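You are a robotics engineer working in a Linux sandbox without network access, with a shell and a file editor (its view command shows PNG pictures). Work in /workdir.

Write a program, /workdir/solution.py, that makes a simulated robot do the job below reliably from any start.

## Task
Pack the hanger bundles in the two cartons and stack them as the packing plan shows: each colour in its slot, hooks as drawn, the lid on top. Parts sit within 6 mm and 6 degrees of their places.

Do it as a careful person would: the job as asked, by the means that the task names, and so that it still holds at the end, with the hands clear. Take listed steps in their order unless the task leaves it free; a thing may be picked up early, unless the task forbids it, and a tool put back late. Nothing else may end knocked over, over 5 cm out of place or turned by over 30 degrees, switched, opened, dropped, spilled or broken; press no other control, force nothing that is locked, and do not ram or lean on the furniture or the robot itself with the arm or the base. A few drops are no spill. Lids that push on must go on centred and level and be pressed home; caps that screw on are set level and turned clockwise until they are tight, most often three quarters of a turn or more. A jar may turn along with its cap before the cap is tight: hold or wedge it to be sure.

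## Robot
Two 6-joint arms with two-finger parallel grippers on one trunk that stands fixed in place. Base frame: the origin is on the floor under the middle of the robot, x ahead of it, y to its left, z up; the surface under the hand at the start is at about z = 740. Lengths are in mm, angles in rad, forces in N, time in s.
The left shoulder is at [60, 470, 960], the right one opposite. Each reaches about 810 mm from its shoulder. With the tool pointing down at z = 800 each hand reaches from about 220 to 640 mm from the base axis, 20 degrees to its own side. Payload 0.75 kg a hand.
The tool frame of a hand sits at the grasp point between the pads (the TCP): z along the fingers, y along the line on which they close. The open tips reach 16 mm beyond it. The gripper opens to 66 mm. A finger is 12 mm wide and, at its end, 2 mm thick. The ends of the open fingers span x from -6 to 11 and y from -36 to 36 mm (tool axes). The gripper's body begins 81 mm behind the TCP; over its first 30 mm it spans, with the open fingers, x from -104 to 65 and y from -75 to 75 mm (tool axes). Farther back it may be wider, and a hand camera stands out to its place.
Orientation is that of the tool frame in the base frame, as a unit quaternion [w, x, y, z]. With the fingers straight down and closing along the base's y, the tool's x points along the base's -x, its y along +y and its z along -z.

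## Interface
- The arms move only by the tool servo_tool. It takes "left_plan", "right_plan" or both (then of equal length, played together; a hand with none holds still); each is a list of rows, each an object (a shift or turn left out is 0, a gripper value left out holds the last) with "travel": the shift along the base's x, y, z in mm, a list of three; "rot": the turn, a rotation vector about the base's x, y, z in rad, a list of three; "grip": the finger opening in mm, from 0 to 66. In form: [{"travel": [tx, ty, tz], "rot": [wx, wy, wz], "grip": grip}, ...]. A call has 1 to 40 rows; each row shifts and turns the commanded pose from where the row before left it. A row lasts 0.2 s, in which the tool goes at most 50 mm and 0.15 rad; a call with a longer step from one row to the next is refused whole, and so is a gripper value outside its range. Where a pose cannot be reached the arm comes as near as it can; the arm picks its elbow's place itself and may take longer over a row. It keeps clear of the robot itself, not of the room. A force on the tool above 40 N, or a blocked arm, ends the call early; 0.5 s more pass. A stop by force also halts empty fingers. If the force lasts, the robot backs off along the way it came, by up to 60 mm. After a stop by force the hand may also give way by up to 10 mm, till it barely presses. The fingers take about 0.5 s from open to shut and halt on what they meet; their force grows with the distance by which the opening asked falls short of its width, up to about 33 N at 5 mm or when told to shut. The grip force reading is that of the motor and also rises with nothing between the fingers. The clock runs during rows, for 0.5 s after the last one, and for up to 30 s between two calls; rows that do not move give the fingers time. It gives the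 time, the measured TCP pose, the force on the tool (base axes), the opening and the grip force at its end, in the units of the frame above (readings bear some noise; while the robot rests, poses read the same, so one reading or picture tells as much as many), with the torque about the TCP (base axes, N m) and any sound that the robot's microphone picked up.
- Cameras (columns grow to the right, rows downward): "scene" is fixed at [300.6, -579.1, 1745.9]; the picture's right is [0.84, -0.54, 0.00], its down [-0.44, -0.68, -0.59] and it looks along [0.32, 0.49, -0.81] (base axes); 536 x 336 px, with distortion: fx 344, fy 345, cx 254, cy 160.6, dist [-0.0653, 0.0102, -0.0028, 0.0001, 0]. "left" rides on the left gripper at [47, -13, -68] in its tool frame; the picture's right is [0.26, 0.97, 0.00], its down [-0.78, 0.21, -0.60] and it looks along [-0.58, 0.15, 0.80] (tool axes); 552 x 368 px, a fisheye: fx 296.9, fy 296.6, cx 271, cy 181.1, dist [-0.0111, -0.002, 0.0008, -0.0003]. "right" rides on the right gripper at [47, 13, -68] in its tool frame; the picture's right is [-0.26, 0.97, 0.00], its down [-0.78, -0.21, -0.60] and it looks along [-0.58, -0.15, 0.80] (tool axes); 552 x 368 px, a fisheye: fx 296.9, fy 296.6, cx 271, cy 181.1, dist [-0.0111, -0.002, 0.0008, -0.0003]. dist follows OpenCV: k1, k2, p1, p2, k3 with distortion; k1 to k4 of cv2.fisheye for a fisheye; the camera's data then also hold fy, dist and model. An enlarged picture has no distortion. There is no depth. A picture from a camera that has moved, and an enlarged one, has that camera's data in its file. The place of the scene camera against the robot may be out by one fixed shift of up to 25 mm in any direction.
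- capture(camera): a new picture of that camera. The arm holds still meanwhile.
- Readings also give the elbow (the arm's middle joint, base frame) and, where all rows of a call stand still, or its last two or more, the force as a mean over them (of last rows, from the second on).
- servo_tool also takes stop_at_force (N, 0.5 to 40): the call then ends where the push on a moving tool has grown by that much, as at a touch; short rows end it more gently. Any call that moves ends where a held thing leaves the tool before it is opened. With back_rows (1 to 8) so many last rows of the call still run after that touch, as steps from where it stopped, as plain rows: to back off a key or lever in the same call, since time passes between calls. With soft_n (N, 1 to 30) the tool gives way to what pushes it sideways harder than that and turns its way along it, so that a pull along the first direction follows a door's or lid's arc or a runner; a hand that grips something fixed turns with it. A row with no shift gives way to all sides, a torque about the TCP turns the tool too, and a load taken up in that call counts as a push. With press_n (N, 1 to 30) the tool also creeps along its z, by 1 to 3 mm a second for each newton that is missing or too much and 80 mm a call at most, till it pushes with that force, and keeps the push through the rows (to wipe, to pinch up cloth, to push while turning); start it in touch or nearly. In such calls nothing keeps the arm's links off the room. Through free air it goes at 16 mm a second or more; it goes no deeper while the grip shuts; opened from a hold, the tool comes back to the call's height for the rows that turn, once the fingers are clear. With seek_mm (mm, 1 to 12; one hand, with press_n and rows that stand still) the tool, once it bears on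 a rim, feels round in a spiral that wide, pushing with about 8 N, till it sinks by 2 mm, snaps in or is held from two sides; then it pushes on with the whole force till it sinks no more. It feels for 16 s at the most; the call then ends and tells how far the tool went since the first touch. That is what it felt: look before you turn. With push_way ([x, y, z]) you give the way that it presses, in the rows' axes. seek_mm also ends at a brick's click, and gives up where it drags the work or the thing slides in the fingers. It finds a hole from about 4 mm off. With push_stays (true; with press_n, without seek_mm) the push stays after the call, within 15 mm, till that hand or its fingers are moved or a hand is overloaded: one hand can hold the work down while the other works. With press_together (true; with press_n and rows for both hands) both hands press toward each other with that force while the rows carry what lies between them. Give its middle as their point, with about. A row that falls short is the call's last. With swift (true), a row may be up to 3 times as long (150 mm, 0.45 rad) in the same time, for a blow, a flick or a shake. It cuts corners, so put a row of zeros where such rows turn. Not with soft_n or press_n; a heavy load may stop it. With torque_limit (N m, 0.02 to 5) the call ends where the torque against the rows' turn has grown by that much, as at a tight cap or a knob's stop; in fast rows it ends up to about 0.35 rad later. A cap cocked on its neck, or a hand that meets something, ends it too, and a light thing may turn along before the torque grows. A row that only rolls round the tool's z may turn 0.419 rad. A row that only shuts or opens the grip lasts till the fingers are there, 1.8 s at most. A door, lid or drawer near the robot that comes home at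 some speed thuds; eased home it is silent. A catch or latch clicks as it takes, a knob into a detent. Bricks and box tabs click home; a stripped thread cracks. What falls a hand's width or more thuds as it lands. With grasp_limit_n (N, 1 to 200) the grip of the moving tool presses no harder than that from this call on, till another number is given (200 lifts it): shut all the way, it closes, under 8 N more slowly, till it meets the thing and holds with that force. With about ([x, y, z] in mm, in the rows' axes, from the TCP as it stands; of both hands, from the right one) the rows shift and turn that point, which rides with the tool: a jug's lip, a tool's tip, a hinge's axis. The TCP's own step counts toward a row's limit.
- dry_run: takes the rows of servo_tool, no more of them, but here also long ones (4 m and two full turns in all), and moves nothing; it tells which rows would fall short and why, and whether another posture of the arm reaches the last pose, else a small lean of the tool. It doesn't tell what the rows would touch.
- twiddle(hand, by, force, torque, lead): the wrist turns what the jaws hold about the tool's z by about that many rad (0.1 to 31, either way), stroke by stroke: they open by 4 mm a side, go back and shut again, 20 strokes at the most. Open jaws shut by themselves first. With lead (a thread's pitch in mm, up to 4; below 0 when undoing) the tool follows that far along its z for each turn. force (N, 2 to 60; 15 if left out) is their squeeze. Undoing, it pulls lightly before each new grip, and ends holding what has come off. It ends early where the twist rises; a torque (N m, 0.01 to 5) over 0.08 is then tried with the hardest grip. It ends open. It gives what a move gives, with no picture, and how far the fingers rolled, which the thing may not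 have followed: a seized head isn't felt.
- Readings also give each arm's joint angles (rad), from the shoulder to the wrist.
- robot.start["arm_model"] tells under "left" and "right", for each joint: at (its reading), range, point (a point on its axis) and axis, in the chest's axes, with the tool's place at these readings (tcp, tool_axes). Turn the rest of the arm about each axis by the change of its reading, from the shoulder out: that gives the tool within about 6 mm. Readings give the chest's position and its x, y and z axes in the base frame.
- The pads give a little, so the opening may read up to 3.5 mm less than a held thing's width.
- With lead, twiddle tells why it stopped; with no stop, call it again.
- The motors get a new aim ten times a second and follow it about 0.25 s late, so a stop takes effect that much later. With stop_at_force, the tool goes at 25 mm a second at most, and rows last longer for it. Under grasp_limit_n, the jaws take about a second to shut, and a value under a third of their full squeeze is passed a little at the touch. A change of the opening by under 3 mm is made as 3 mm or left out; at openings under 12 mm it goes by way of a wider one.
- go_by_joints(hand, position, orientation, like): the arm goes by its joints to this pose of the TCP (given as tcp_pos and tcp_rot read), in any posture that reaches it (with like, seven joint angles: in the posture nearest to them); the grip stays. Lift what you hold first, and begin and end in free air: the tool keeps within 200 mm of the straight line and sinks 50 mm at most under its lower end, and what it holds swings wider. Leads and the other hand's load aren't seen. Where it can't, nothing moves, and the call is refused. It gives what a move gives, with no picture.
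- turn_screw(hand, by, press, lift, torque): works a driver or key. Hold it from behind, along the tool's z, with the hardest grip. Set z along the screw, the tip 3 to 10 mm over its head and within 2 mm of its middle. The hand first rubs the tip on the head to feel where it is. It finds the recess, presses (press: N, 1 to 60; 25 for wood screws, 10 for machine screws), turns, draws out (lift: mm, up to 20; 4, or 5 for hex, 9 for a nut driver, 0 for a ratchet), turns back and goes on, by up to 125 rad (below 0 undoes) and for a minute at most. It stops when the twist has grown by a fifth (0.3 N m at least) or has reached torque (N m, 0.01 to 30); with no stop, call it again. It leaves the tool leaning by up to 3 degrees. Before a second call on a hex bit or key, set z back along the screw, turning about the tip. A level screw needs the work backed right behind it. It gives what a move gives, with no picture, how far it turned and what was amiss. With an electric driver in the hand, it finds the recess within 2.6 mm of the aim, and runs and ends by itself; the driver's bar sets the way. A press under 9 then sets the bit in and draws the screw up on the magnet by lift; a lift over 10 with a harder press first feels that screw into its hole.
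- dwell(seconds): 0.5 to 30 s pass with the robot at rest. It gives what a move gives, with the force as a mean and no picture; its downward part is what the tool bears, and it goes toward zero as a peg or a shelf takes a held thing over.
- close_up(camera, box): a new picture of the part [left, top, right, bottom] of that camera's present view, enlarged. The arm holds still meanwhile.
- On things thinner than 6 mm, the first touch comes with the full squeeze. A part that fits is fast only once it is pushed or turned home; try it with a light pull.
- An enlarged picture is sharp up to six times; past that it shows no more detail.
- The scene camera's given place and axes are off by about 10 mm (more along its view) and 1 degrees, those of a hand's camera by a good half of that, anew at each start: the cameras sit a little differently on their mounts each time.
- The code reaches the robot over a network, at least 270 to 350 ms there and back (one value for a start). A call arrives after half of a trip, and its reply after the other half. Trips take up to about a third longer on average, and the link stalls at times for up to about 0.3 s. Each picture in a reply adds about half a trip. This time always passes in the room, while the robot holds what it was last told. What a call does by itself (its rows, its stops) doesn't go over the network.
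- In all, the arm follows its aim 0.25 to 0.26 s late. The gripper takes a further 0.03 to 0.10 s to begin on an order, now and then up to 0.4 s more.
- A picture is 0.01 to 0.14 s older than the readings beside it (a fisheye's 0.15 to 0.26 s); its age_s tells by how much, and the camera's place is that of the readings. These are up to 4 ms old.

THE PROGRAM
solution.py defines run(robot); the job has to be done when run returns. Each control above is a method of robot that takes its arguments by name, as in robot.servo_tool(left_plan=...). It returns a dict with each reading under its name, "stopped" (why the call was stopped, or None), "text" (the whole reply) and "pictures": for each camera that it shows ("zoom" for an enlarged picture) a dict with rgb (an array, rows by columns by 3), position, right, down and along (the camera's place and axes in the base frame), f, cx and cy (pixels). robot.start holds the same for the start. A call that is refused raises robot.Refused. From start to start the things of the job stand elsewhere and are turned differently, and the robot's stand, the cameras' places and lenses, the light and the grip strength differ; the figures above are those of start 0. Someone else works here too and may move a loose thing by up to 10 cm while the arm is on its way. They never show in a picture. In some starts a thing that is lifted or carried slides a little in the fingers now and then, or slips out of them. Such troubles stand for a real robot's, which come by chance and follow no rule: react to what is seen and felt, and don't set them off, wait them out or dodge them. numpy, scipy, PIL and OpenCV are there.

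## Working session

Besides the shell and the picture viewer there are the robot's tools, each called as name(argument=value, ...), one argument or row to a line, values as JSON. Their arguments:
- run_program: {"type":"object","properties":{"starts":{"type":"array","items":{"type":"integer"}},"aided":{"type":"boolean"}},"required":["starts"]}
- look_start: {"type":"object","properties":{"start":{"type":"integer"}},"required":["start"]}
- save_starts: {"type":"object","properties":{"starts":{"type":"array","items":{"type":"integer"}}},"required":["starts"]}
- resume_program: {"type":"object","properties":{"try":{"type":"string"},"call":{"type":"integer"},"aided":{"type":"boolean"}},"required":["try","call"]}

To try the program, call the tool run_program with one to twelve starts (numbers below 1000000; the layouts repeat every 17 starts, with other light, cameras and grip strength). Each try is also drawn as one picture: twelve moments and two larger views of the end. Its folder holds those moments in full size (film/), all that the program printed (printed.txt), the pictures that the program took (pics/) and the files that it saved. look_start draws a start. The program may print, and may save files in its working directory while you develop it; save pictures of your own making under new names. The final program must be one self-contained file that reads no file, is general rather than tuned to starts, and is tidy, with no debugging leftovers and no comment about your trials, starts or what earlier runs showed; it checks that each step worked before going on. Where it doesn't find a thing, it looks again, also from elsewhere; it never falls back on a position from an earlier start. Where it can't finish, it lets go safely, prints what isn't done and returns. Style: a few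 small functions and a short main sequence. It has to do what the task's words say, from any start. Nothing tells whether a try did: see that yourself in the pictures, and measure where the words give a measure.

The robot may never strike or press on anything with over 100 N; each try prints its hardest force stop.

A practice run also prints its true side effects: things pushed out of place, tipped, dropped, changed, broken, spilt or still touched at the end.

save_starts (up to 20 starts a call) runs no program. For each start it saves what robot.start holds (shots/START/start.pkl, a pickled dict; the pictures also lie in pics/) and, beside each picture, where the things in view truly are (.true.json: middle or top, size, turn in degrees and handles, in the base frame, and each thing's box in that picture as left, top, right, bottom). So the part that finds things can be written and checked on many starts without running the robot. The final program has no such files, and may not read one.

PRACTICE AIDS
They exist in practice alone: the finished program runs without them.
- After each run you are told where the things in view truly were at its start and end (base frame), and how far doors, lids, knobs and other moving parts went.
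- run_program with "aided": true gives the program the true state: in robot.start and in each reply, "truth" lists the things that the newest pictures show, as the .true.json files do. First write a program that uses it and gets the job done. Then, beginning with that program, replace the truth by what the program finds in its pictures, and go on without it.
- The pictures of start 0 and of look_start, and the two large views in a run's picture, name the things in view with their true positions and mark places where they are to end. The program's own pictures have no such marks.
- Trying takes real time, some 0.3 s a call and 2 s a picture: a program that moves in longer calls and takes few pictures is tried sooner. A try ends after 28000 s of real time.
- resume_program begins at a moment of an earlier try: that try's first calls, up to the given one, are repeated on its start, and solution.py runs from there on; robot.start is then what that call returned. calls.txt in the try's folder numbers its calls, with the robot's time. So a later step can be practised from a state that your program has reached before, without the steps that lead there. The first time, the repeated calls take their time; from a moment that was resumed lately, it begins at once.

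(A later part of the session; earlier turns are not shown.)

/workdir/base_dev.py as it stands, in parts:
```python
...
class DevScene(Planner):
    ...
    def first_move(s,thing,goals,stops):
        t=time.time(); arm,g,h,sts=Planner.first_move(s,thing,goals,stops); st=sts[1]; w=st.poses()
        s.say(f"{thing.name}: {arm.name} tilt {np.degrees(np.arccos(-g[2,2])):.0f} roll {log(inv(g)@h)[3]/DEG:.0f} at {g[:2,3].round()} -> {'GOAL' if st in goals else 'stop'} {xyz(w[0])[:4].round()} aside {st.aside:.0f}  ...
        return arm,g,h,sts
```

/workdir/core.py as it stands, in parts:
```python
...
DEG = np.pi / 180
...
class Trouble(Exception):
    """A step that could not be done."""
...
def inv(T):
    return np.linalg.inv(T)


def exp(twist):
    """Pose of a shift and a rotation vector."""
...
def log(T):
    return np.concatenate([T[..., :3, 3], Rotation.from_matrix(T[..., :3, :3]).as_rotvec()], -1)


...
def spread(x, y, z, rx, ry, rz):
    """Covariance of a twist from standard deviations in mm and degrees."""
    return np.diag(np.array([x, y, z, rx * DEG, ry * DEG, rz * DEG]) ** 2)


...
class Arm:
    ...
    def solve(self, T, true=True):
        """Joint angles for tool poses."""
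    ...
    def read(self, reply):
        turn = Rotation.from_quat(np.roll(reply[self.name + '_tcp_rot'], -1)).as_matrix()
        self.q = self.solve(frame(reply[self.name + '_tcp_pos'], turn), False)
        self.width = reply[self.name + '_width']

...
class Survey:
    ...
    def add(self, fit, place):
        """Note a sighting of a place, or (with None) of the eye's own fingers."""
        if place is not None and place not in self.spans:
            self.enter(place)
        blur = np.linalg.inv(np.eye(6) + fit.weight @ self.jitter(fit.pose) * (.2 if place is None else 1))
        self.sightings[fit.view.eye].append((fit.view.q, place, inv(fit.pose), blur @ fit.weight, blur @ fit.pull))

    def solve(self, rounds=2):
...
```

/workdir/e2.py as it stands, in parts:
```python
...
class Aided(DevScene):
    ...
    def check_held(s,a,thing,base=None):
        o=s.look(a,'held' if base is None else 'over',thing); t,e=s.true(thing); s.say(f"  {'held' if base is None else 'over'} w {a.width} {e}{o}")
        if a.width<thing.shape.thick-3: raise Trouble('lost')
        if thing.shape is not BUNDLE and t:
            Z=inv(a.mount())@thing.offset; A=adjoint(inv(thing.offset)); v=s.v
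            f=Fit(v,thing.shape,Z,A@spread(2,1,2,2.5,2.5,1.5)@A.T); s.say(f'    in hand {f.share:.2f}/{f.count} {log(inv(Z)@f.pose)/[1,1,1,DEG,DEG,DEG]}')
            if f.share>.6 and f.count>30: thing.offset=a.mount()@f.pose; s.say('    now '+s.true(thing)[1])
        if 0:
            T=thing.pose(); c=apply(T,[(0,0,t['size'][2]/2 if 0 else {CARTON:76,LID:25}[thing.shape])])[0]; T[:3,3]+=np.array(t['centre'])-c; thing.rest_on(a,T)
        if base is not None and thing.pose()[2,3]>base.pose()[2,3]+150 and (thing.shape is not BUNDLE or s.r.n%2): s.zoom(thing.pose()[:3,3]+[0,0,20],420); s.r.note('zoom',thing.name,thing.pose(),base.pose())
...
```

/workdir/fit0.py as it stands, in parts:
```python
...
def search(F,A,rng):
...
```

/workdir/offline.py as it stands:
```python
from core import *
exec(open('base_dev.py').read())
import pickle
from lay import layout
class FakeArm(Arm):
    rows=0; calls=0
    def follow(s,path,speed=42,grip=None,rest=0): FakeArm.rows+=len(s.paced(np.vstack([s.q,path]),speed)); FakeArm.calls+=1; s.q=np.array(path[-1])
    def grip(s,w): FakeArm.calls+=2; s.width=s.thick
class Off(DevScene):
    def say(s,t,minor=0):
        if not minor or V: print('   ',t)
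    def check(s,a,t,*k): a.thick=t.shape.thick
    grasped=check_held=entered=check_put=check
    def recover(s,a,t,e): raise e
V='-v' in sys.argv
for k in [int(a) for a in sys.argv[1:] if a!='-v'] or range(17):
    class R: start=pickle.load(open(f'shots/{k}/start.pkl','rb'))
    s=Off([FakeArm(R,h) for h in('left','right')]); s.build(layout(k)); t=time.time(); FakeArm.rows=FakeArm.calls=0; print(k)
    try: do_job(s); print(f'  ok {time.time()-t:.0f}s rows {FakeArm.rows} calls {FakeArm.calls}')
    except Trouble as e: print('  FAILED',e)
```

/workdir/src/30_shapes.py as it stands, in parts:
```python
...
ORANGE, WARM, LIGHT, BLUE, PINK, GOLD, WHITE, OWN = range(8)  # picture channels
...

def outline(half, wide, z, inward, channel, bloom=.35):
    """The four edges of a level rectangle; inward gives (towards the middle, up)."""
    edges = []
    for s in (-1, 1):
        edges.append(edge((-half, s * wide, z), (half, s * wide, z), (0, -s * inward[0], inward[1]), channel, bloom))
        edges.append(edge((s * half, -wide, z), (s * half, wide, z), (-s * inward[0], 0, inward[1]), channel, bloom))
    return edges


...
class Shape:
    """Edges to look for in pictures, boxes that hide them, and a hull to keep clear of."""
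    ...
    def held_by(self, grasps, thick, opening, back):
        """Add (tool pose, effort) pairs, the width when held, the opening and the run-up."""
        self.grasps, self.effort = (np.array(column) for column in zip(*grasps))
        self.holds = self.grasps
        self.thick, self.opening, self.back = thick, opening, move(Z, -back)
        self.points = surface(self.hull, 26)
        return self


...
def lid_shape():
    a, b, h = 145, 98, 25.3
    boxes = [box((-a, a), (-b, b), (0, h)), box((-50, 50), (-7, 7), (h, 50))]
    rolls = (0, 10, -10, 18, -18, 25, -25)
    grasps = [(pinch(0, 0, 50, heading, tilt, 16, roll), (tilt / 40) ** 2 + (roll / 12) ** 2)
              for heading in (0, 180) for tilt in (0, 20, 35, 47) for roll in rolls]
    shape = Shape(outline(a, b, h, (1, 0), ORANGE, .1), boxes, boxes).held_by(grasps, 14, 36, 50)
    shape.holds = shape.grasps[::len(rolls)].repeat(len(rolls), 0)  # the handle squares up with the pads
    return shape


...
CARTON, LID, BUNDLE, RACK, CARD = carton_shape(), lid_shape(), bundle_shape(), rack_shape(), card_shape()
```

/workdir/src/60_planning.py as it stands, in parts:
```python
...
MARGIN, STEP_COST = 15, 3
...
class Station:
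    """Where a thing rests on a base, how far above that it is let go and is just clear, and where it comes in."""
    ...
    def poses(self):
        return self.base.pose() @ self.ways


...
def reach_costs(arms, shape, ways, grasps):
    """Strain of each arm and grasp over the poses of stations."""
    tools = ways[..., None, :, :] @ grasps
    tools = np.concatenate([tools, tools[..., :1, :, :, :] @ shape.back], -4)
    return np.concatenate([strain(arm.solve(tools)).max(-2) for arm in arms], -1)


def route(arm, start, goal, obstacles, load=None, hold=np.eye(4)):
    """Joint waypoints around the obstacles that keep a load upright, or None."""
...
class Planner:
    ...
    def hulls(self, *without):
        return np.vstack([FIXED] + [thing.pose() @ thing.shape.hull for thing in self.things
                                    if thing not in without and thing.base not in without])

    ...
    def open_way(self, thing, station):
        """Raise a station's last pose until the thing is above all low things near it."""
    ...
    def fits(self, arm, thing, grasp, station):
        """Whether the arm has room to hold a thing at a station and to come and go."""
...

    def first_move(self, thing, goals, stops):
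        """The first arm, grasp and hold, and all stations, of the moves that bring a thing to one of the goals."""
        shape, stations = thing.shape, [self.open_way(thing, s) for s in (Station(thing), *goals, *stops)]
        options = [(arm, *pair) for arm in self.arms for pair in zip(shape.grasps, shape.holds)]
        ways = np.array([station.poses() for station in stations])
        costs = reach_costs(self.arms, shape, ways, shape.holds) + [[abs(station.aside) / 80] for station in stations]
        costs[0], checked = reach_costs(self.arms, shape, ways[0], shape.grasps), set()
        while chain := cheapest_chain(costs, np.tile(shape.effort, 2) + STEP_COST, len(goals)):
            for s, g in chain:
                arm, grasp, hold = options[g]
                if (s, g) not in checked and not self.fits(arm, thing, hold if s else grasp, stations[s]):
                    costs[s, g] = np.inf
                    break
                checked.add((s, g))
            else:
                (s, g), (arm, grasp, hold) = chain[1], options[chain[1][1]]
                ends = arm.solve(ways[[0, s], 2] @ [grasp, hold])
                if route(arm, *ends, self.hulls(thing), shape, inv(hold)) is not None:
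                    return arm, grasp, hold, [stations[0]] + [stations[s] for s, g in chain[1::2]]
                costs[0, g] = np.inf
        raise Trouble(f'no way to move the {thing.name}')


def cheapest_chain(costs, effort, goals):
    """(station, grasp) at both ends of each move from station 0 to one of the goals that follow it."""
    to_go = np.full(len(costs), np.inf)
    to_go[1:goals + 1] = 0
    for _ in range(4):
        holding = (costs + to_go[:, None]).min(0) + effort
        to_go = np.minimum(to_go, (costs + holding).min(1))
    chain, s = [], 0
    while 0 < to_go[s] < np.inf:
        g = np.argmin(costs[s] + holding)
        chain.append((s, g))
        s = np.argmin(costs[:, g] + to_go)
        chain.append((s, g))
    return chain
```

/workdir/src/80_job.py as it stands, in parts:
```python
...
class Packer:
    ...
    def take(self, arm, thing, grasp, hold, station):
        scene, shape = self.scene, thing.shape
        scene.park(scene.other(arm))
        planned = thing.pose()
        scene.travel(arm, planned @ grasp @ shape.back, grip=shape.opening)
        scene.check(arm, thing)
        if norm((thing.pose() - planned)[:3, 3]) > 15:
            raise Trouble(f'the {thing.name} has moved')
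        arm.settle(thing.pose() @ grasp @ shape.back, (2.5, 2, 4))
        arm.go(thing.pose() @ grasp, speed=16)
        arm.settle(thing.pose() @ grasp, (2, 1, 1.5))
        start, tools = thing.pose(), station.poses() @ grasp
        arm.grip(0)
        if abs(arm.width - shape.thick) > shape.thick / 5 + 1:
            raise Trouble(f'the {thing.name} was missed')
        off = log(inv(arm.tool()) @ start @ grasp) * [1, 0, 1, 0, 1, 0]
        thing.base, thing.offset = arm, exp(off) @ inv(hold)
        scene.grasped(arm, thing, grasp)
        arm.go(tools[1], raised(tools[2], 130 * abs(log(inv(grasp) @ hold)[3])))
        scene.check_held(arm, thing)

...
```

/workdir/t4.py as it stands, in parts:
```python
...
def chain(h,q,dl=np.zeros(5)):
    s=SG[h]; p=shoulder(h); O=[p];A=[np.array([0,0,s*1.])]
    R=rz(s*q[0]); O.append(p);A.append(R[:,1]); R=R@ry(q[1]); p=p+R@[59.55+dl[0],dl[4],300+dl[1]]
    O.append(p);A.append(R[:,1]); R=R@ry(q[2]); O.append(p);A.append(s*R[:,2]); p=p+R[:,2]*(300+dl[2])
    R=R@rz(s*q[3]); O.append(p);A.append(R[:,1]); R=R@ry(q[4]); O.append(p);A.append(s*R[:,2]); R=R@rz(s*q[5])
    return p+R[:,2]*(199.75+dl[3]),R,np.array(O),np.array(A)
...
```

View /workdir/v/m.png

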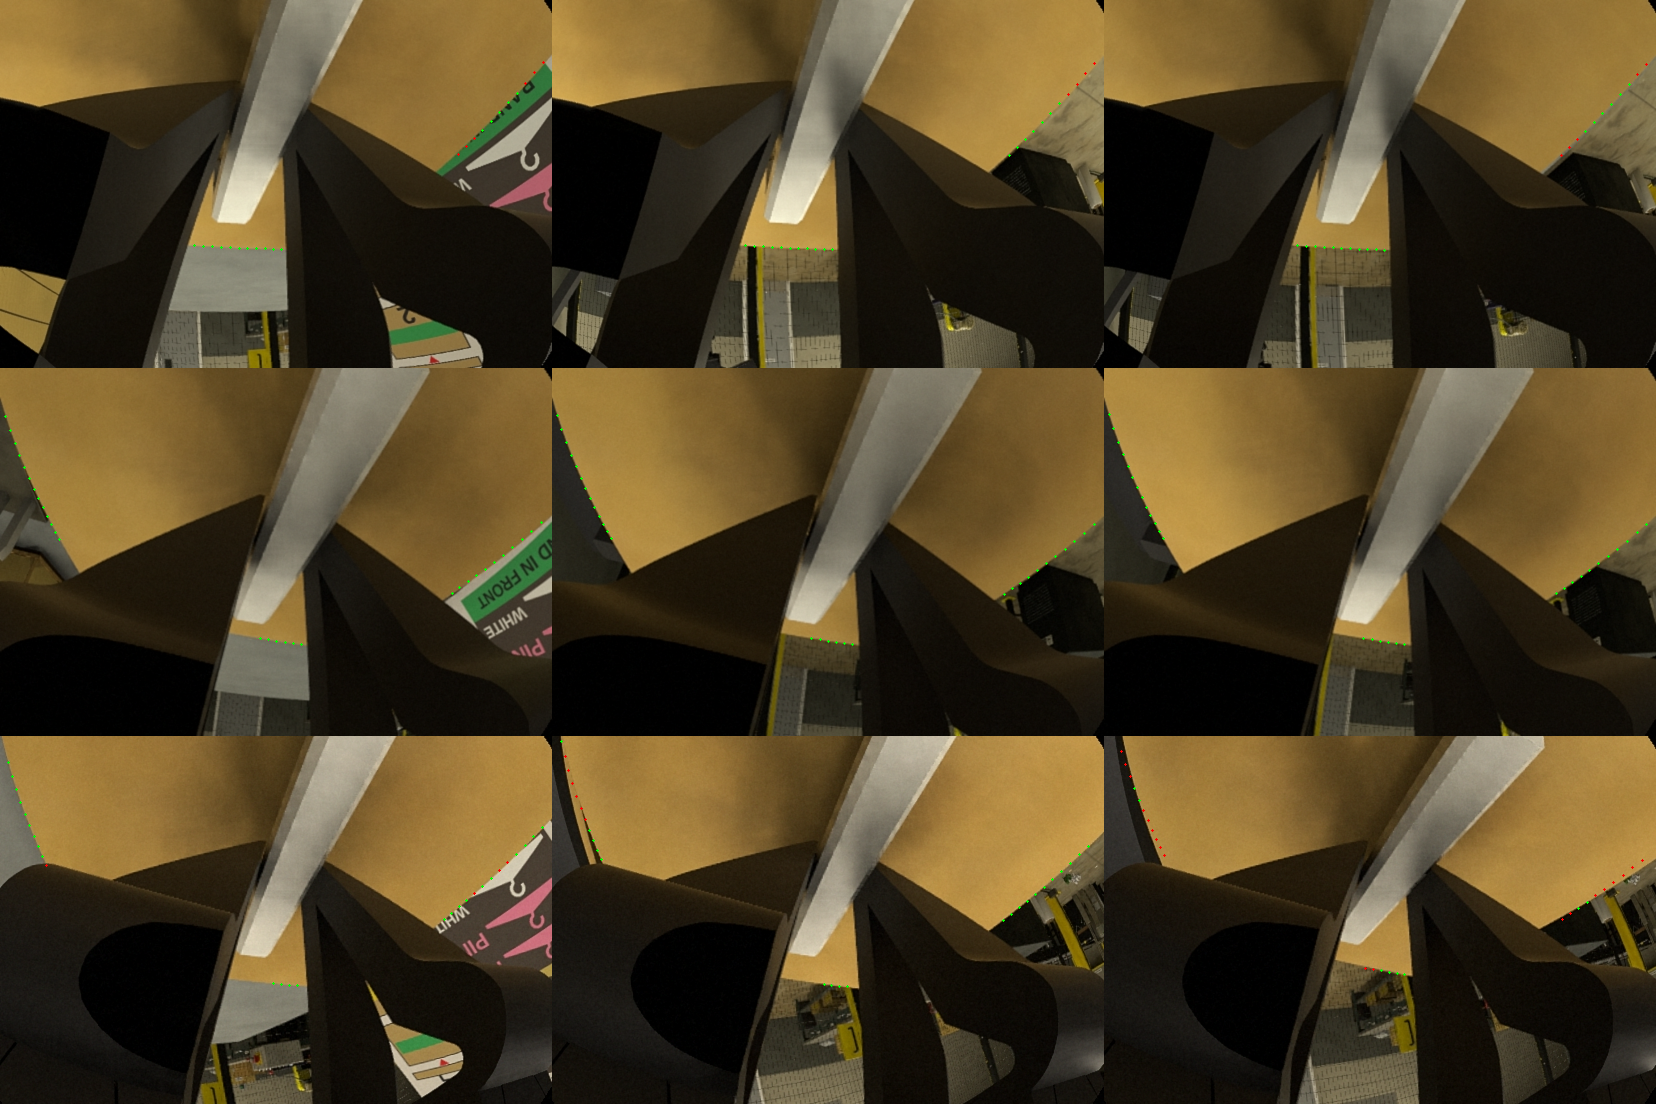

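```bash
cd /workdir && export OMP_NUM_THREADS=1 && python3 - <<'E'
p='src/60_planning.py'; s=open(p).read()
a=s.index("    def first_move"); b=s.index("def cheapest_chain")
s=s[:a]+'''    def first_move(self, thing, goals, stops):
        """The first arm and grasp, and all stations, of the moves that bring a thing to one of the goals."""
        shape, stations = thing.shape, [self.open_way(thing, s) for s in (Station(thing), *goals, *stops)]
        holds = [(arm, grasp) for arm in self.arms for grasp in shape.grasps]
        ways = np.array([station.poses() for station in stations])
        costs = reach_costs(self.arms, shape, ways, shape.grasps)
        costs[1:] = np.maximum(costs[1:], reach_costs(self.arms, shape, ways[1:], shape.squared))
        costs, checked = costs + [[abs(station.aside) / 80] for station in stations], set()
        while chain := cheapest_chain(costs, np.tile(shape.effort, 2) + STEP_COST, len(goals)):
            for s, g in chain:
                if (s, g) not in checked and not self.fits(holds[g][0], thing, holds[g][1], stations[s]):
                    costs[s, g] = np.inf
                    break
                checked.add((s, g))
            else:
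                s, g = chain[1]
                arm, grasp = holds[g]
                if route(arm, *arm.solve(ways[[0, s], 2] @ grasp), self.hulls(thing), shape, inv(grasp)) is not None:
                    return arm, grasp, [stations[0]] + [stations[s] for s, g in chain[1::2]]
                costs[0, g] = np.inf
        raise Trouble(f'no way to move the {thing.name}')


'''+s[b:]
open(p,'w').write(s)
p='src/30_shapes.py'; s=open(p).read()
s=s.replace("self.holds = self.grasps","self.squared = self.grasps").replace("shape.holds = shape.grasps[::len(rolls)].repeat(len(rolls), 0)  # the handle squares up with the pads","shape.squared = shape.grasps[::len(rolls)].repeat(len(rolls), 0)  # the handle may square up with the pads")
s=s.replace("shape = Shape(outline(a, b, h, (1, 0), ORANGE, .1), boxes, boxes)","edges = outline(a, b, h, (1, 0), ORANGE, .1, 4)\n    shape = Shape(edges, boxes, boxes)")
s=s.replace("def outline(half, wide, z, inward, channel, bloom=.35):","def outline(half, wide, z, inward, channel, *style):").replace("inward[1]), channel, bloom))","inward[1]), channel, *style))")
open(p,'w').write(s)
p='src/80_job.py'; s=open(p).read()
s=s.replace("grasp, hold,","grasp,").replace("exp(off) @ inv(hold)","exp(off) @ inv(grasp)").replace("130 * abs(log(inv(grasp) @ hold)[3])","130 * abs(grasp[2, 1])")
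open(p,'w').write(s)
p='base_dev.py'; s=open(p).read()
s=s.replace("arm,g,h,sts","arm,g,sts").replace("log(inv(g)@h)[3]/DEG","np.arcsin(g[2,1])/DEG")
open(p,'w').write(s)
p='e2.py'; s=open(p).read()
s=s.replace("A@spread(2,1,2,2.5,2.5,1.5)@A.T","A@spread(2,1,2,5 if thing.shape is LID else 2.5,2.5,1.5)@A.T").replace("f.share>.6 and f.count>30","f.share>.6 and f.count>20")
open(p,'w').write(s)
E
python3 build.py e2.py; python3 offline.py 0 6 7 | grep -v "^    \(blue\|gold\|white\|pink\|yel\|gre\)" | cut -c1-150
```

```text
0
    lid: left tilt 39 roll 15 at [3. 0.] -> GOAL [ 394.   56. 1014.  -90.] aside 0 up 20,42 (0.8s)
  ok 14s rows 1320 calls 228
6
    lid: left tilt 27 roll 17 at [3. 0.] -> GOAL [ 403.  101. 1014.  -95.] aside 0 up 20,42 (0.8s)
  ok 14s rows 1269 calls 217
7
  FAILED no way to move the lid
```

run_program(
  starts=[21,22,23,25,26,27,28,29],
  aided=true,
)

```text
start 21: the program ran to its end; ended at 615 s after 410 calls; force stops 0; side effects: none; picture: runs/014_start21/film.png
truly, at the start (base frame, mm): yellow banded carton middle [584.0, 103.0, 816.0], turned -2.0 degrees; green banded carton middle [753.0, -178.0, 816.0], turned -77.0 degrees; carton lid middle [704.0, 407.0, 765.0], turned -82.0 degrees; gold hanger bundle middle [430.0, -251.0, 808.0], turned -83.0 degrees; gold hanger bundle middle [417.0, 370.0, 808.0], turned -94.0 degrees; white hanger bundle middle [517.0, -241.0, 808.0], turned -83.0 degrees; white hanger bundle middle [504.0, 363.0, 808.0], turned 86.0 degrees; pink hanger bundle middle [359.0, 374.0, 808.0], turned -94.0 degrees; blue hanger bundle middle [373.0, -258.0, 808.0], turned -83.0 degrees; blue hanger bundle middle [488.0, -244.0, 808.0], turned -83.0 degrees; white hanger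 bundle middle [446.0, 367.0, 808.0], turned -94.0 degrees; pink hanger bundle middle [545.0, -238.0, 808.0], turned -83.0 degrees; pink hanger bundle middle [533.0, 361.0, 808.0], turned -94.0 degrees; gold hanger bundle middle [388.0, 372.0, 808.0], turned 86.0 degrees; gold hanger bundle middle [459.0, -248.0, 808.0], turned 97.0 degrees; blue hanger bundle middle [475.0, 365.0, 808.0], turned -94.0 degrees
truly, at the end (base frame, mm): yellow banded carton middle [407.0, 52.0, 816.0], turned -91.0 degrees; green banded carton middle [408.0, 52.0, 960.0], turned -91.0 degrees; carton lid middle [407.0, 52.0, 1039.0], turned -91.0 degrees; gold hanger bundle middle [407.0, 53.0, 961.0], turned -91.0 degrees; white hanger bundle middle [335.0, 54.0, 961.0], turned -91.0 degrees; pink hanger bundle middle [383.0, 54.0, 961.0], turned -91.0 degrees; white hanger bundle middle [479.0, 53.0, 961.0], turned -91.0 degrees; pink hanger bundle middle [360.0, 52.0, 961.0], turned -91.0 degrees; gold hanger bundle middle [433.0, 52.0, 961.0], turned -91.0 degrees; blue hanger bundle middle [455.0, 50.0, 961.0], turned -91.0 degrees
done

start 22: the program ran to its end; ended at 676 s after 440 calls; force stops 0; side effects: none; picture: runs/014_start22/film.png
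truly, at the start (base frame, mm): yellow banded carton middle [484.0, -94.0, 816.0], turned -21.0 degrees; green banded carton middle [687.0, -405.0, 816.0], turned 172.0 degrees; carton lid middle [586.0, 222.0, 765.0], turned -87.0 degrees; gold hanger bundle middle [369.0, -380.0, 808.0], turned -89.0 degrees; gold hanger bundle middle [327.0, 204.0, 808.0], turned -89.0 degrees; white hanger bundle middle [456.0, -379.0, 808.0], turned -89.0 degrees; white hanger bundle middle [414.0, 205.0, 808.0], turned 91.0 degrees; pink hanger bundle middle [269.0, 203.0, 808.0], turned -89.0 degrees; blue hanger bundle middle [311.0, -381.0, 808.0], turned -89.0 degrees; blue hanger bundle middle [427.0, -380.0, 808.0], turned -89.0 degrees; white hanger bundle middle [356.0, 204.0, 808.0], turned -89.0 degrees; pink hanger bundle middle [485.0, -379.0, 808.0], turned -89.0 degrees; pink hanger bundle middle [443.0, 205.0, 808.0], turned -89.0 degrees; gold hanger bundle middle [298.0, 203.0, 808.0], turned 91.0 degrees; gold hanger bundle middle [398.0, -380.0, 808.0], turned 91.0 degrees; blue hanger bundle middle [385.0, 204.0, 808.0], turned -89.0 degrees
truly, at the end (base frame, mm): yellow banded carton middle [333.0, -89.0, 816.0], turned -89.0 degrees; green banded carton middle [338.0, -88.0, 964.0], turned -89.0 degrees; carton lid middle [337.0, -90.0, 1043.0], turned -89.0 degrees; white hanger bundle middle [308.0, -90.0, 817.0], turned -89.0 degrees; gold hanger bundle middle [260.0, -91.0, 817.0], turned -89.0 degrees; bundle holder middle [398.0, -380.0, 766.0], turned -89.0 degrees
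done

start 23: the program ran to its end; ended at 146 s after 93 calls; force stops 0; side effects: none; picture: runs/014_start23/film.png
truly, at the start (base frame, mm): yellow banded carton middle [537.0, 116.0, 816.0], turned -14.0 degrees; green banded carton middle [755.0, -236.0, 816.0], turned -59.0 degrees; carton lid middle [705.0, 433.0, 765.0], turned -91.0 degrees; gold hanger bundle middle [409.0, -195.0, 808.0], turned -96.0 degrees; gold hanger bundle middle [427.0, 415.0, 808.0], turned -97.0 degrees; white hanger bundle middle [495.0, -205.0, 808.0], turned -96.0 degrees; white hanger bundle middle [514.0, 404.0, 808.0], turned 83.0 degrees; pink hanger bundle middle [370.0, 422.0, 808.0], turned -97.0 degrees; blue hanger bundle middle [351.0, -189.0, 808.0], turned -96.0 degrees; blue hanger bundle middle [466.0, -202.0, 808.0], turned -96.0 degrees; white hanger bundle middle [456.0, 411.0, 808.0], turned -97.0 degrees; pink hanger bundle middle [524.0, -208.0, 808.0], turned -96.0 degrees; pink hanger bundle middle [543.0, 400.0, 808.0], turned -97.0 degrees; gold hanger bundle middle [399.0, 418.0, 808.0], turned 83.0 degrees; gold hanger bundle middle [438.0, -198.0, 808.0], turned 84.0 degrees; blue hanger bundle middle [485.0, 408.0, 808.0], turned -97.0 degrees
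truly, at the end (base frame, mm): yellow banded carton middle [396.0, 101.0, 816.0], turned -92.0 degrees; green banded carton middle [755.0, -236.0, 816.0], turned -59.0 degrees; carton lid middle [705.0, 433.0, 765.0], turned -91.0 degrees; gold hanger bundle middle [409.0, -195.0, 808.0], turned -96.0 degrees; gold hanger bundle middle [427.0, 415.0, 808.0], turned -97.0 degrees; white hanger bundle middle [495.0, -205.0, 808.0], turned -96.0 degrees; white hanger bundle middle [514.0, 404.0, 808.0], turned 83.0 degrees; pink hanger bundle middle [370.0, 422.0, 808.0], turned -97.0 degrees; blue hanger bundle middle [469.0, 96.0, 817.0], turned -92.0 degrees; blue hanger bundle middle [440.0, 104.0, 837.0], turned -92.0 degrees; white hanger bundle middle [456.0, 411.0, 808.0], turned -97.0 degrees; pink hanger bundle middle [524.0, -208.0, 808.0], turned -96.0 degrees; pink hanger bundle middle [543.0, 400.0, 808.0], turned -97.0 degrees; gold hanger bundle middle [399.0, 418.0, 808.0], turned 83.0 degrees; gold hanger bundle middle [438.0, -198.0, 808.0], turned 84.0 degrees; blue hanger bundle middle [485.0, 408.0, 808.0], turned -97.0 degrees
TROUBLE the right arm was stopped: stopped in row 5 (right hand): the held thing left the tool; the commanded pose is now the measured one

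start 25: the program ran to its end; ended at 633 s after 369 calls; force stops 0; side effects: none; picture: runs/014_start25/film.png
truly, at the start (base frame, mm): yellow banded carton middle [412.0, -53.0, 816.0], turned -73.0 degrees; green banded carton middle [756.0, -164.0, 816.0], turned -84.0 degrees; carton lid middle [599.0, 335.0, 765.0], turned -79.0 degrees; gold hanger bundle middle [363.0, -388.0, 808.0], turned -98.0 degrees; gold hanger bundle middle [307.0, 301.0, 808.0], turned -96.0 degrees; white hanger bundle middle [449.0, -400.0, 808.0], turned -98.0 degrees; white hanger bundle middle [393.0, 292.0, 808.0], turned 84.0 degrees; pink hanger bundle middle [249.0, 308.0, 808.0], turned -96.0 degrees; blue hanger bundle middle [305.0, -380.0, 808.0], turned -98.0 degrees; blue hanger bundle middle [420.0, -396.0, 808.0], turned -98.0 degrees; white hanger bundle middle [335.0, 298.0, 808.0], turned -96.0 degrees; pink hanger bundle middle [478.0, -404.0, 808.0], turned -98.0 degrees; pink hanger bundle middle [422.0, 288.0, 808.0], turned -96.0 degrees; gold hanger bundle middle [278.0, 304.0, 808.0], turned 84.0 degrees; gold hanger bundle middle [391.0, -392.0, 808.0], turned 82.0 degrees; blue hanger bundle middle [364.0, 295.0, 808.0], turned -96.0 degrees
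truly, at the end (base frame, mm): yellow banded carton middle [302.0, -4.0, 816.0], turned 90.0 degrees; green banded carton middle [302.0, -5.0, 960.0], turned 90.0 degrees; carton lid middle [302.0, -4.0, 1039.0], turned -90.0 degrees; bundle holder middle [391.0, -392.0, 766.0], turned -98.0 degrees; bundle holder middle [335.0, 298.0, 766.0], turned -96.0 degrees
done

start 26: the program ran to its end; ended at 655 s after 439 calls; force stops 0; side effects: order lid is still touched; picture: runs/014_start26/film.png
truly, at the start (base frame, mm): yellow banded carton middle [572.0, -22.0, 816.0], turned -165.0 degrees; green banded carton middle [704.0, -401.0, 816.0], turned -81.0 degrees; carton lid middle [694.0, 310.0, 765.0], turned -91.0 degrees; gold hanger bundle middle [422.0, -299.0, 808.0], turned -92.0 degrees; gold hanger bundle middle [419.0, 275.0, 808.0], turned -96.0 degrees; white hanger bundle middle [509.0, -302.0, 808.0], turned -92.0 degrees; white hanger bundle middle [506.0, 266.0, 808.0], turned 84.0 degrees; pink hanger bundle middle [361.0, 281.0, 808.0], turned -96.0 degrees; blue hanger bundle middle [364.0, -297.0, 808.0], turned -92.0 degrees; blue hanger bundle middle [480.0, -301.0, 808.0], turned -92.0 degrees; white hanger bundle middle [448.0, 272.0, 808.0], turned -96.0 degrees; pink hanger bundle middle [538.0, -303.0, 808.0], turned -92.0 degrees; pink hanger bundle middle [534.0, 263.0, 808.0], turned -96.0 degrees; gold hanger bundle middle [390.0, 278.0, 808.0], turned 84.0 degrees; gold hanger bundle middle [451.0, -300.0, 808.0], turned 88.0 degrees; blue hanger bundle middle [477.0, 269.0, 808.0], turned -96.0 degrees
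truly, at the end (base frame, mm): yellow banded carton middle [406.0, -13.0, 816.0], turned -89.0 degrees; green banded carton middle [406.0, -14.0, 960.0], turned -90.0 degrees; carton lid middle [407.0, -11.0, 1063.0], turned -75.0 degrees; gold hanger bundle middle [405.0, -14.0, 960.0], turned -90.0 degrees; white hanger bundle middle [334.0, -14.0, 960.0], turned -90.0 degrees; pink hanger bundle middle [381.0, -15.0, 960.0], turned -90.0 degrees; pink hanger bundle middle [358.0, -10.0, 960.0], turned -90.0 degrees; bundle holder middle [451.0, -300.0, 766.0], turned -92.0 degrees; bundle holder middle [448.0, 272.0, 766.0], turned -96.0 degrees
TROUBLE the lid does not go in

start 27: the program ran to its end; ended at 552 s after 350 calls; force stops 0; side effects: none; picture: runs/014_start27/film.png
truly, at the start (base frame, mm): yellow banded carton middle [601.0, 156.0, 816.0], turned -177.0 degrees; green banded carton middle [650.0, -288.0, 816.0], turned -113.0 degrees; carton lid middle [574.0, 460.0, 765.0], turned -89.0 degrees; gold hanger bundle middle [339.0, -177.0, 808.0], turned -98.0 degrees; gold hanger bundle middle [317.0, 417.0, 808.0], turned -91.0 degrees; white hanger bundle middle [425.0, -189.0, 808.0], turned -98.0 degrees; white hanger bundle middle [404.0, 416.0, 808.0], turned 89.0 degrees; pink hanger bundle middle [259.0, 418.0, 808.0], turned -91.0 degrees; blue hanger bundle middle [281.0, -169.0, 808.0], turned -98.0 degrees; blue hanger bundle middle [396.0, -185.0, 808.0], turned -98.0 degrees; white hanger bundle middle [346.0, 417.0, 808.0], turned -91.0 degrees; pink hanger bundle middle [453.0, -193.0, 808.0], turned -98.0 degrees; pink hanger bundle middle [433.0, 416.0, 808.0], turned -91.0 degrees; gold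 hanger bundle middle [288.0, 417.0, 808.0], turned 89.0 degrees; gold hanger bundle middle [367.0, -181.0, 808.0], turned 82.0 degrees; blue hanger bundle middle [375.0, 417.0, 808.0], turned -91.0 degrees
truly, at the end (base frame, mm): yellow banded carton middle [335.0, 116.0, 816.0], turned -98.0 degrees; green banded carton middle [336.0, 116.0, 960.0], turned -98.0 degrees; carton lid middle [334.0, 117.0, 1039.0], turned -98.0 degrees; bundle holder middle [346.0, 417.0, 766.0], turned -91.0 degrees
done

start 28: the program ran to its end; ended at 388 s after 248 calls; force stops 0; side effects: order upper is still touched; picture: runs/014_start28/film.png
truly, at the start (base frame, mm): yellow banded carton middle [497.0, 29.0, 816.0], turned 169.0 degrees; green banded carton middle [777.0, -282.0, 816.0], turned -97.0 degrees; carton lid middle [632.0, 383.0, 765.0], turned -90.0 degrees; gold hanger bundle middle [347.0, -346.0, 808.0], turned -89.0 degrees; gold hanger bundle middle [370.0, 353.0, 808.0], turned -87.0 degrees; white hanger bundle middle [434.0, -345.0, 808.0], turned -89.0 degrees; white hanger bundle middle [457.0, 358.0, 808.0], turned 93.0 degrees; pink hanger bundle middle [312.0, 350.0, 808.0], turned -87.0 degrees; blue hanger bundle middle [289.0, -347.0, 808.0], turned -89.0 degrees; blue hanger bundle middle [405.0, -345.0, 808.0], turned -89.0 degrees; white hanger bundle middle [399.0, 354.0, 808.0], turned -87.0 degrees; pink hanger bundle middle [463.0, -345.0, 808.0], turned -89.0 degrees; pink hanger bundle middle [486.0, 359.0, 808.0], turned -87.0 degrees; gold hanger bundle middle [341.0, 351.0, 808.0], turned 93.0 degrees; gold hanger bundle middle [376.0, -346.0, 808.0], turned 91.0 degrees; blue hanger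 bundle middle [428.0, 356.0, 808.0], turned -87.0 degrees
truly, at the end (base frame, mm): yellow banded carton middle [352.0, 44.0, 816.0], turned 90.0 degrees; green banded carton middle [352.0, 42.0, 964.0], turned 90.0 degrees; carton lid middle [632.0, 383.0, 765.0], turned -90.0 degrees; gold hanger bundle middle [399.0, 42.0, 817.0], turned 90.0 degrees; gold hanger bundle middle [370.0, 353.0, 808.0], turned -87.0 degrees; white hanger bundle middle [457.0, 358.0, 808.0], turned 93.0 degrees; pink hanger bundle middle [312.0, 350.0, 808.0], turned -87.0 degrees; white hanger bundle middle [399.0, 354.0, 808.0], turned -87.0 degrees; pink hanger bundle middle [486.0, 359.0, 808.0], turned -87.0 degrees; gold hanger bundle middle [341.0, 351.0, 808.0], turned 93.0 degrees; gold hanger bundle middle [424.0, 45.0, 817.0], turned 90.0 degrees; blue hanger bundle middle [428.0, 356.0, 808.0], turned -87.0 degrees; bundle holder middle [376.0, -346.0, 766.0], turned -89.0 degrees; bundle holder middle [399.0, 354.0, 766.0], turned -87.0 degrees
TROUBLE the green does not go in

start 29: the program ran to its end; ended at 339 s after 227 calls; force stops 0; side effects: order upper is still touched; picture: runs/014_start29/film.png
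truly, at the start (base frame, mm): yellow banded carton middle [566.0, 101.0, 816.0], turned 80.0 degrees; green banded carton middle [668.0, -238.0, 816.0], turned -60.0 degrees; carton lid middle [606.0, 447.0, 765.0], turned -84.0 degrees; gold hanger bundle middle [346.0, -233.0, 808.0], turned -98.0 degrees; gold hanger bundle middle [328.0, 404.0, 808.0], turned -84.0 degrees; white hanger bundle middle [432.0, -246.0, 808.0], turned -98.0 degrees; white hanger bundle middle [415.0, 413.0, 808.0], turned 96.0 degrees; pink hanger bundle middle [270.0, 397.0, 808.0], turned -84.0 degrees; blue hanger bundle middle [288.0, -225.0, 808.0], turned -98.0 degrees; blue hanger bundle middle [403.0, -242.0, 808.0], turned -98.0 degrees; white hanger bundle middle [357.0, 407.0, 808.0], turned -84.0 degrees; pink hanger bundle middle [461.0, -250.0, 808.0], turned -98.0 degrees; pink hanger bundle middle [443.0, 416.0, 808.0], turned -84.0 degrees; gold hanger bundle middle [299.0, 400.0, 808.0], turned 96.0 degrees; gold hanger bundle middle [375.0, -238.0, 808.0], turned 82.0 degrees; blue hanger bundle middle [386.0, 410.0, 808.0], turned -84.0 degrees
truly, at the end (base frame, mm): yellow banded carton middle [325.0, 68.0, 816.0], turned -90.0 degrees; green banded carton middle [324.0, 67.0, 964.0], turned -90.0 degrees; carton lid middle [606.0, 447.0, 765.0], turned -84.0 degrees; gold hanger bundle middle [328.0, 404.0, 808.0], turned -84.0 degrees; white hanger bundle middle [300.0, 70.0, 817.0], turned -90.0 degrees; white hanger bundle middle [415.0, 413.0, 808.0], turned 96.0 degrees; pink hanger bundle middle [270.0, 397.0, 808.0], turned -84.0 degrees; blue hanger bundle middle [373.0, 69.0, 817.0], turned -90.0 degrees; white hanger bundle middle [357.0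, 407.0, 808.0], turned -84.0 degrees; pink hanger bundle middle [348.0, 68.0, 817.0], turned -90.0 degrees; pink hanger bundle middle [443.0, 416.0, 808.0], turned -84.0 degrees; gold hanger bundle middle [299.0, 400.0, 808.0], turned 96.0 degrees; gold hanger bundle middle [253.0, 67.0, 817.0], turned -90.0 degrees; blue hanger bundle middle [386.0, 410.0, 808.0], turned -84.0 degrees; bundle holder middle [375.0, -238.0, 766.0], turned -98.0 degrees; bundle holder middle [357.0, 407.0, 766.0], turned -84.0 degrees
TROUBLE the green does not go in
```

```bash
cd /workdir && export OMP_NUM_THREADS=1; for k in 21 22 23 25 26 27 28 29; do echo == $k; grep '!!!' runs/014_start$k/log.txt | cut -c1-200 | head -8; done; python3 - <<'E'
import re
for k in (21,22,23,25,26,27,28,29):
    cur=None; o=[]; prev=0
    for l in open(f'/workdir/runs/014_start{k}/log.txt'):
        m=re.match(r' *\d+ +\d+ (\w+( \w\d)?): ',l)
        if m: cur=m.group(1)
        m=re.search(r'(held|over) w \S+ true-believed \[(.*?)\] yaw (\S+) tilt (\d+) \(bel (\S+)\)',l)
        if m and ' ' in cur:
            e=[float(x) for x in m.group(2).split()]
            if max(map(abs,e))>2.6 or abs(int(m.group(4))-float(m.group(5)))>1.8: o.append(f"{l[:3]} {cur} {m.group(1)} {e} y{m.group(3)} t{m.group(4)}")
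    print(k,len(o),*o[:9],sep='\n   ')
E
```

```text
== 21
375  570 !!! RECOVER the lid was missed width 0.0
376    0 !!! lid elsewhere true-believed [-91.3 -20.5  -0.2] yaw 1.3 tilt 0 (bel 0.0) z [740.0, 790.0]
381    0 !!! believed [671.1 494.5 740.  -80.9  -0.    0. ] lies [([671.0, 495.0, 765.0], -81.0, 0, [740.0, 790.0])]
== 22
 32    0 !!! yellow elsewhere true-believed [81.2 39.8 -0. ] yaw 0.4 tilt 0 (bel 0.0) z [740.0, 892.0]
 32    0 !!! RECOVER the yellow has moved width 29.9
 38    0 !!! believed [574.  -87.7 740.1 -20.9   0.   -0. ] lies [([574.0, -87.0, 816.0], -21.0, 0, [740.0, 892.0])]
== 23
 74    0 !!! yellow elsewhere true-believed [ 3.6  2.1 -0.1] yaw -0.6 tilt 0 (bel 0.0) z [740.0, 892.0]
 85  138 !!! RECOVER the right arm was stopped: stopped in row 5 (right hand): the held thing left the tool; the commanded pose is now the measured one width 0.0
 91    0 !!! believed [420.   99.2 896.7 -92.3   0.1  -0.4] lies [([440.0, 104.0, 837.0], -92.0, 19, [771.0, 902.0])]
== 25
== 26
438  655 !!! RECOVER the lid does not go in width 12.9
== 27
== 28
247  388 !!! RECOVER the green does not go in width 4.7
== 29
226  339 !!! RECOVER the green does not go in width 4.7
21
   5
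   125 white R1 held [-0.2, 119.2, -139.8] y0.2 t0
   127 white R1 over [288.0, 110.5, -164.9] y8.1 t0
   131 white R1 over [293.2, 115.9, -70.6] y7.8 t0
   233 white L3 over [-0.9, -0.1, -4.5] y0.7 t1
   236 white L3 over [-1.2, 0.7, -4.0] y0.1 t1
22
   5
   130 white R1 held [2.7, 117.1, -141.3] y0.4 t0
   132 white R1 over [-294.2, 28.1, -164.6] y0.0 t0
   134 white R1 over [-292.4, 28.4, -67.3] y0.2 t0
   308 gold L2 over [-0.1, 2.7, -2.4] y0.4 t0
   380 white L5 over [3.3, 2.2, -1.0] y0.1 t0
23
   2
    65 blue R0 over [1.9, -0.0, 0.5] y0.4 t4
    83 blue R4 over [1.7, -0.3, -5.8] y-0.1 t2
25
   3
   110 white R1 held [-371.7, -54.6, -131.2] y-172.4 t0
   112 white R1 over [3.2, -27.6, -154.4] y0.1 t0
   115 white R1 over [-1.4, -24.1, -59.6] y0.2 t0
26
   10
    56 blue R0 over [-2.4, 0.4, -5.9] y-0.3 t2
    58 blue R0 over [-2.2, -0.1, -7.1] y-0.5 t1
   107 white R1 held [0.4, 116.0, -143.1] y0.0 t0
   109 white R1 over [-288.0, 44.8, -160.4] y-6.5 t0
   112 white R1 over [-286.2, 45.4, -69.6] y-6.3 t0
   247 blue L4 over [0.2, -0.4, -2.8] y0.3 t0
   250 blue L4 over [0.0, 0.5, -3.0] y-0.4 t0
   348 pink L6 held [-2.9, 1.1, -3.2] y0.0 t2
   350 pink L6 over [-2.9, 0.7, -5.1] y-0.3 t2
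27
   3
   107 white R1 held [-3.0, 116.1, -142.1] y0.0 t0
   109 white R1 over [-300.0, -33.2, -160.9] y7.2 t0
   112 white R1 over [-300.8, -27.2, -68.3] y6.5 t0
28
   3
   111 white R1 held [-388.0, 60.9, -134.1] y179.6 t0
   113 white R1 over [-0.2, -24.7, -154.1] y0.1 t0
   116 white R1 over [0.0, -27.3, -58.9] y-0.7 t0
29
   3
   114 white R1 held [0.0, 117.9, -137.5] y0.1 t0
   116 white R1 over [314.9, 104.9, -166.1] y-7.7 t0
   118 white R1 over [310.8, 108.8, -69.7] y-7.9 t0
```

```bash
cd /workdir && show(){ awk -v a=$2 -v b=$3 '$1>=a && $1<=b' runs/014_start$1/log.txt | sed 's/true-believed/tb/; s/  */ /g' | cut -c1-175; }; echo 21; show 21 368 376; echo 23; show 23 56 90; echo 29; show 29 200 226
```

```text
21
375 570 !!! RECOVER the lid was missed width 0.0
376 0 !!! lid elsewhere tb [-91.3 -20.5 -0.2] yaw 1.3 tilt 0 (bel 0.0) z [740.0, 790.0]
23
 57 0 held w 16.3 tb [-1.3 -0.4 0.7] yaw 0.4 tilt 1 (bel 1.1) z [880.0, 1010.0] y:0.98/117 g:0.83/104 l:0.97/60
 59 0 over w 16.3 tb [-1.9 0.4 1.1] yaw 0.4 tilt 0 (bel 0.1) z [907.0, 1036.0] y:0.93/75 l:0.99/228
 62 0 over w 16.3 tb [-2.2 -0.5 0.9] yaw 0.3 tilt 0 (bel 0.2) z [813.0, 943.0] y:0.86/44 l:1.00/158
 63 108 down [-6.7 1. 10.6] [1.1 1. 0.4] force [5.5, 7.0, 6.4] tb [ 1.5 -0. -0.1] yaw -0.1 tilt 3 (bel 1.5) z [799.0, 937.0]
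 65 0 over w 16.3 tb [ 1.9 -0. 0.5] yaw 0.4 tilt 4 (bel 0.9) z [800.0, 946.0] y:0.85/44 l:0.99/145
 70 116 down [-0. -1.3 -0.1] [-0.2 0.1 -0. ] force [-0.5, -1.2, 1.1] tb [ 1.9 -0. -0.6] yaw 0.4 tilt 4 (bel 0.2) z [785.0, 929.0]
 71 118 down [-0.9 -0.7 0.1] [-0.2 0. -0. ] force [0.6, 1.0, 1.6] tb [1.8 0.4 0.3] yaw 0.4 tilt 4 (bel 0.2) z [771.0, 915.0]
 74 0 !!! yellow elsewhere tb [ 3.6 2.1 -0.1] yaw -0.6 tilt 0 (bel 0.0) z [740.0, 892.0]
 74 0 after tb [ 0.6 -1.9 0.6] yaw -0.0 tilt 0 (bel 0.0) z [753.0, 880.0] y:0.88/91 l:1.00/152
 74 0 blue R4: right tilt 41 roll 0 at [16. -0.] -> GOAL [445. 98. 779. -92.] aside -49 up 144,130 (0.1s)
 76 0 before tb [ 0.4 -0.4 0.5] yaw 0.4 tilt 0 (bel 0.0) z [744.0, 871.0] y:0.78/103 g:0.96/27 l:0.97/161
 78 128 shut width 16.3 force 33.1 grasp error [-0.9 0. -0.8] [0. 0.1 0. ]
 81 0 held w 16.3 tb [ 0.2 -0.8 0.1] yaw -0.3 tilt 0 (bel 0.5) z [883.0, 1012.0] y:0.99/102 g:1.00/126 l:0.44/20
 83 0 over w 16.0 tb [ 1.7 -0.3 -5.8] yaw -0.1 tilt 2 (bel 0.2) z [897.0, 1035.0] y:0.99/93 l:0.99/218
 85 138 !!! RECOVER the right arm was stopped: stopped in row 5 (right hand): the held thing left the tool; the commanded pose is now the measured one width 0.0
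29
202 314 down [-1.1 2.9 7.8] [ 0.8 0.3 -0.2] force [-3.3, 1.9, 16.9] tb [ 2.2 -1.7 -4.9] yaw 0.3 tilt 2 (bel 0.8) z [883.0, 1043.0]
204 0 over w 4.7 tb [ 2.9 -0.6 -4.1] yaw 0.2 tilt 2 (bel 0.5) z [885.0, 1049.0]
204 0 in hand 0.41/16 [ 0.6 -3.9 1.1 -0.2 -0.2 1.1]
208 320 down [-2.5 0.9 9.2] [0.5 0.8 0.2] force [-1.6, 2.5, 12.0] tb [ 3.1 -1. -6.3] yaw -0.1 tilt 2 (bel 0.9) z [883.0, 1043.0]
210 0 over w 4.7 tb [ 2.8 -0.3 -4.8] yaw -0.7 tilt 2 (bel 0.5) z [884.0, 1049.0]
210 0 in hand 0.38/14 [-1.4 -6. 1.8 -1.3 0.5 0.7]
217 329 down [-0.1 2.8 7.9] [0.8 0.2 0. ] force [-3.1, 1.8, 13.5] tb [ 2.3 -2.8 -4.9] yaw 0.1 tilt 2 (bel 0.8) z [883.0, 1043.0]
219 0 over w 4.6 tb [ 1.7 -1.1 -3.9] yaw -0.4 tilt 2 (bel 0.5) z [884.0, 1048.0]
219 0 in hand 0.40/16 [ -4.8 -11.2 5.2 -3.3 1.9 1.1]
226 339 down [-2.4 2.4 8.7] [0.9 0.5 0.3] force [-2.2, 0.6, 9.5] tb [ 3.2 0.1 -4.8] yaw -0.1 tilt 2 (bel 1.1) z [883.0, 1044.0]
226 339 !!! RECOVER the green does not go in width 4.7
226 339 TROUBLE the green does not go in
```

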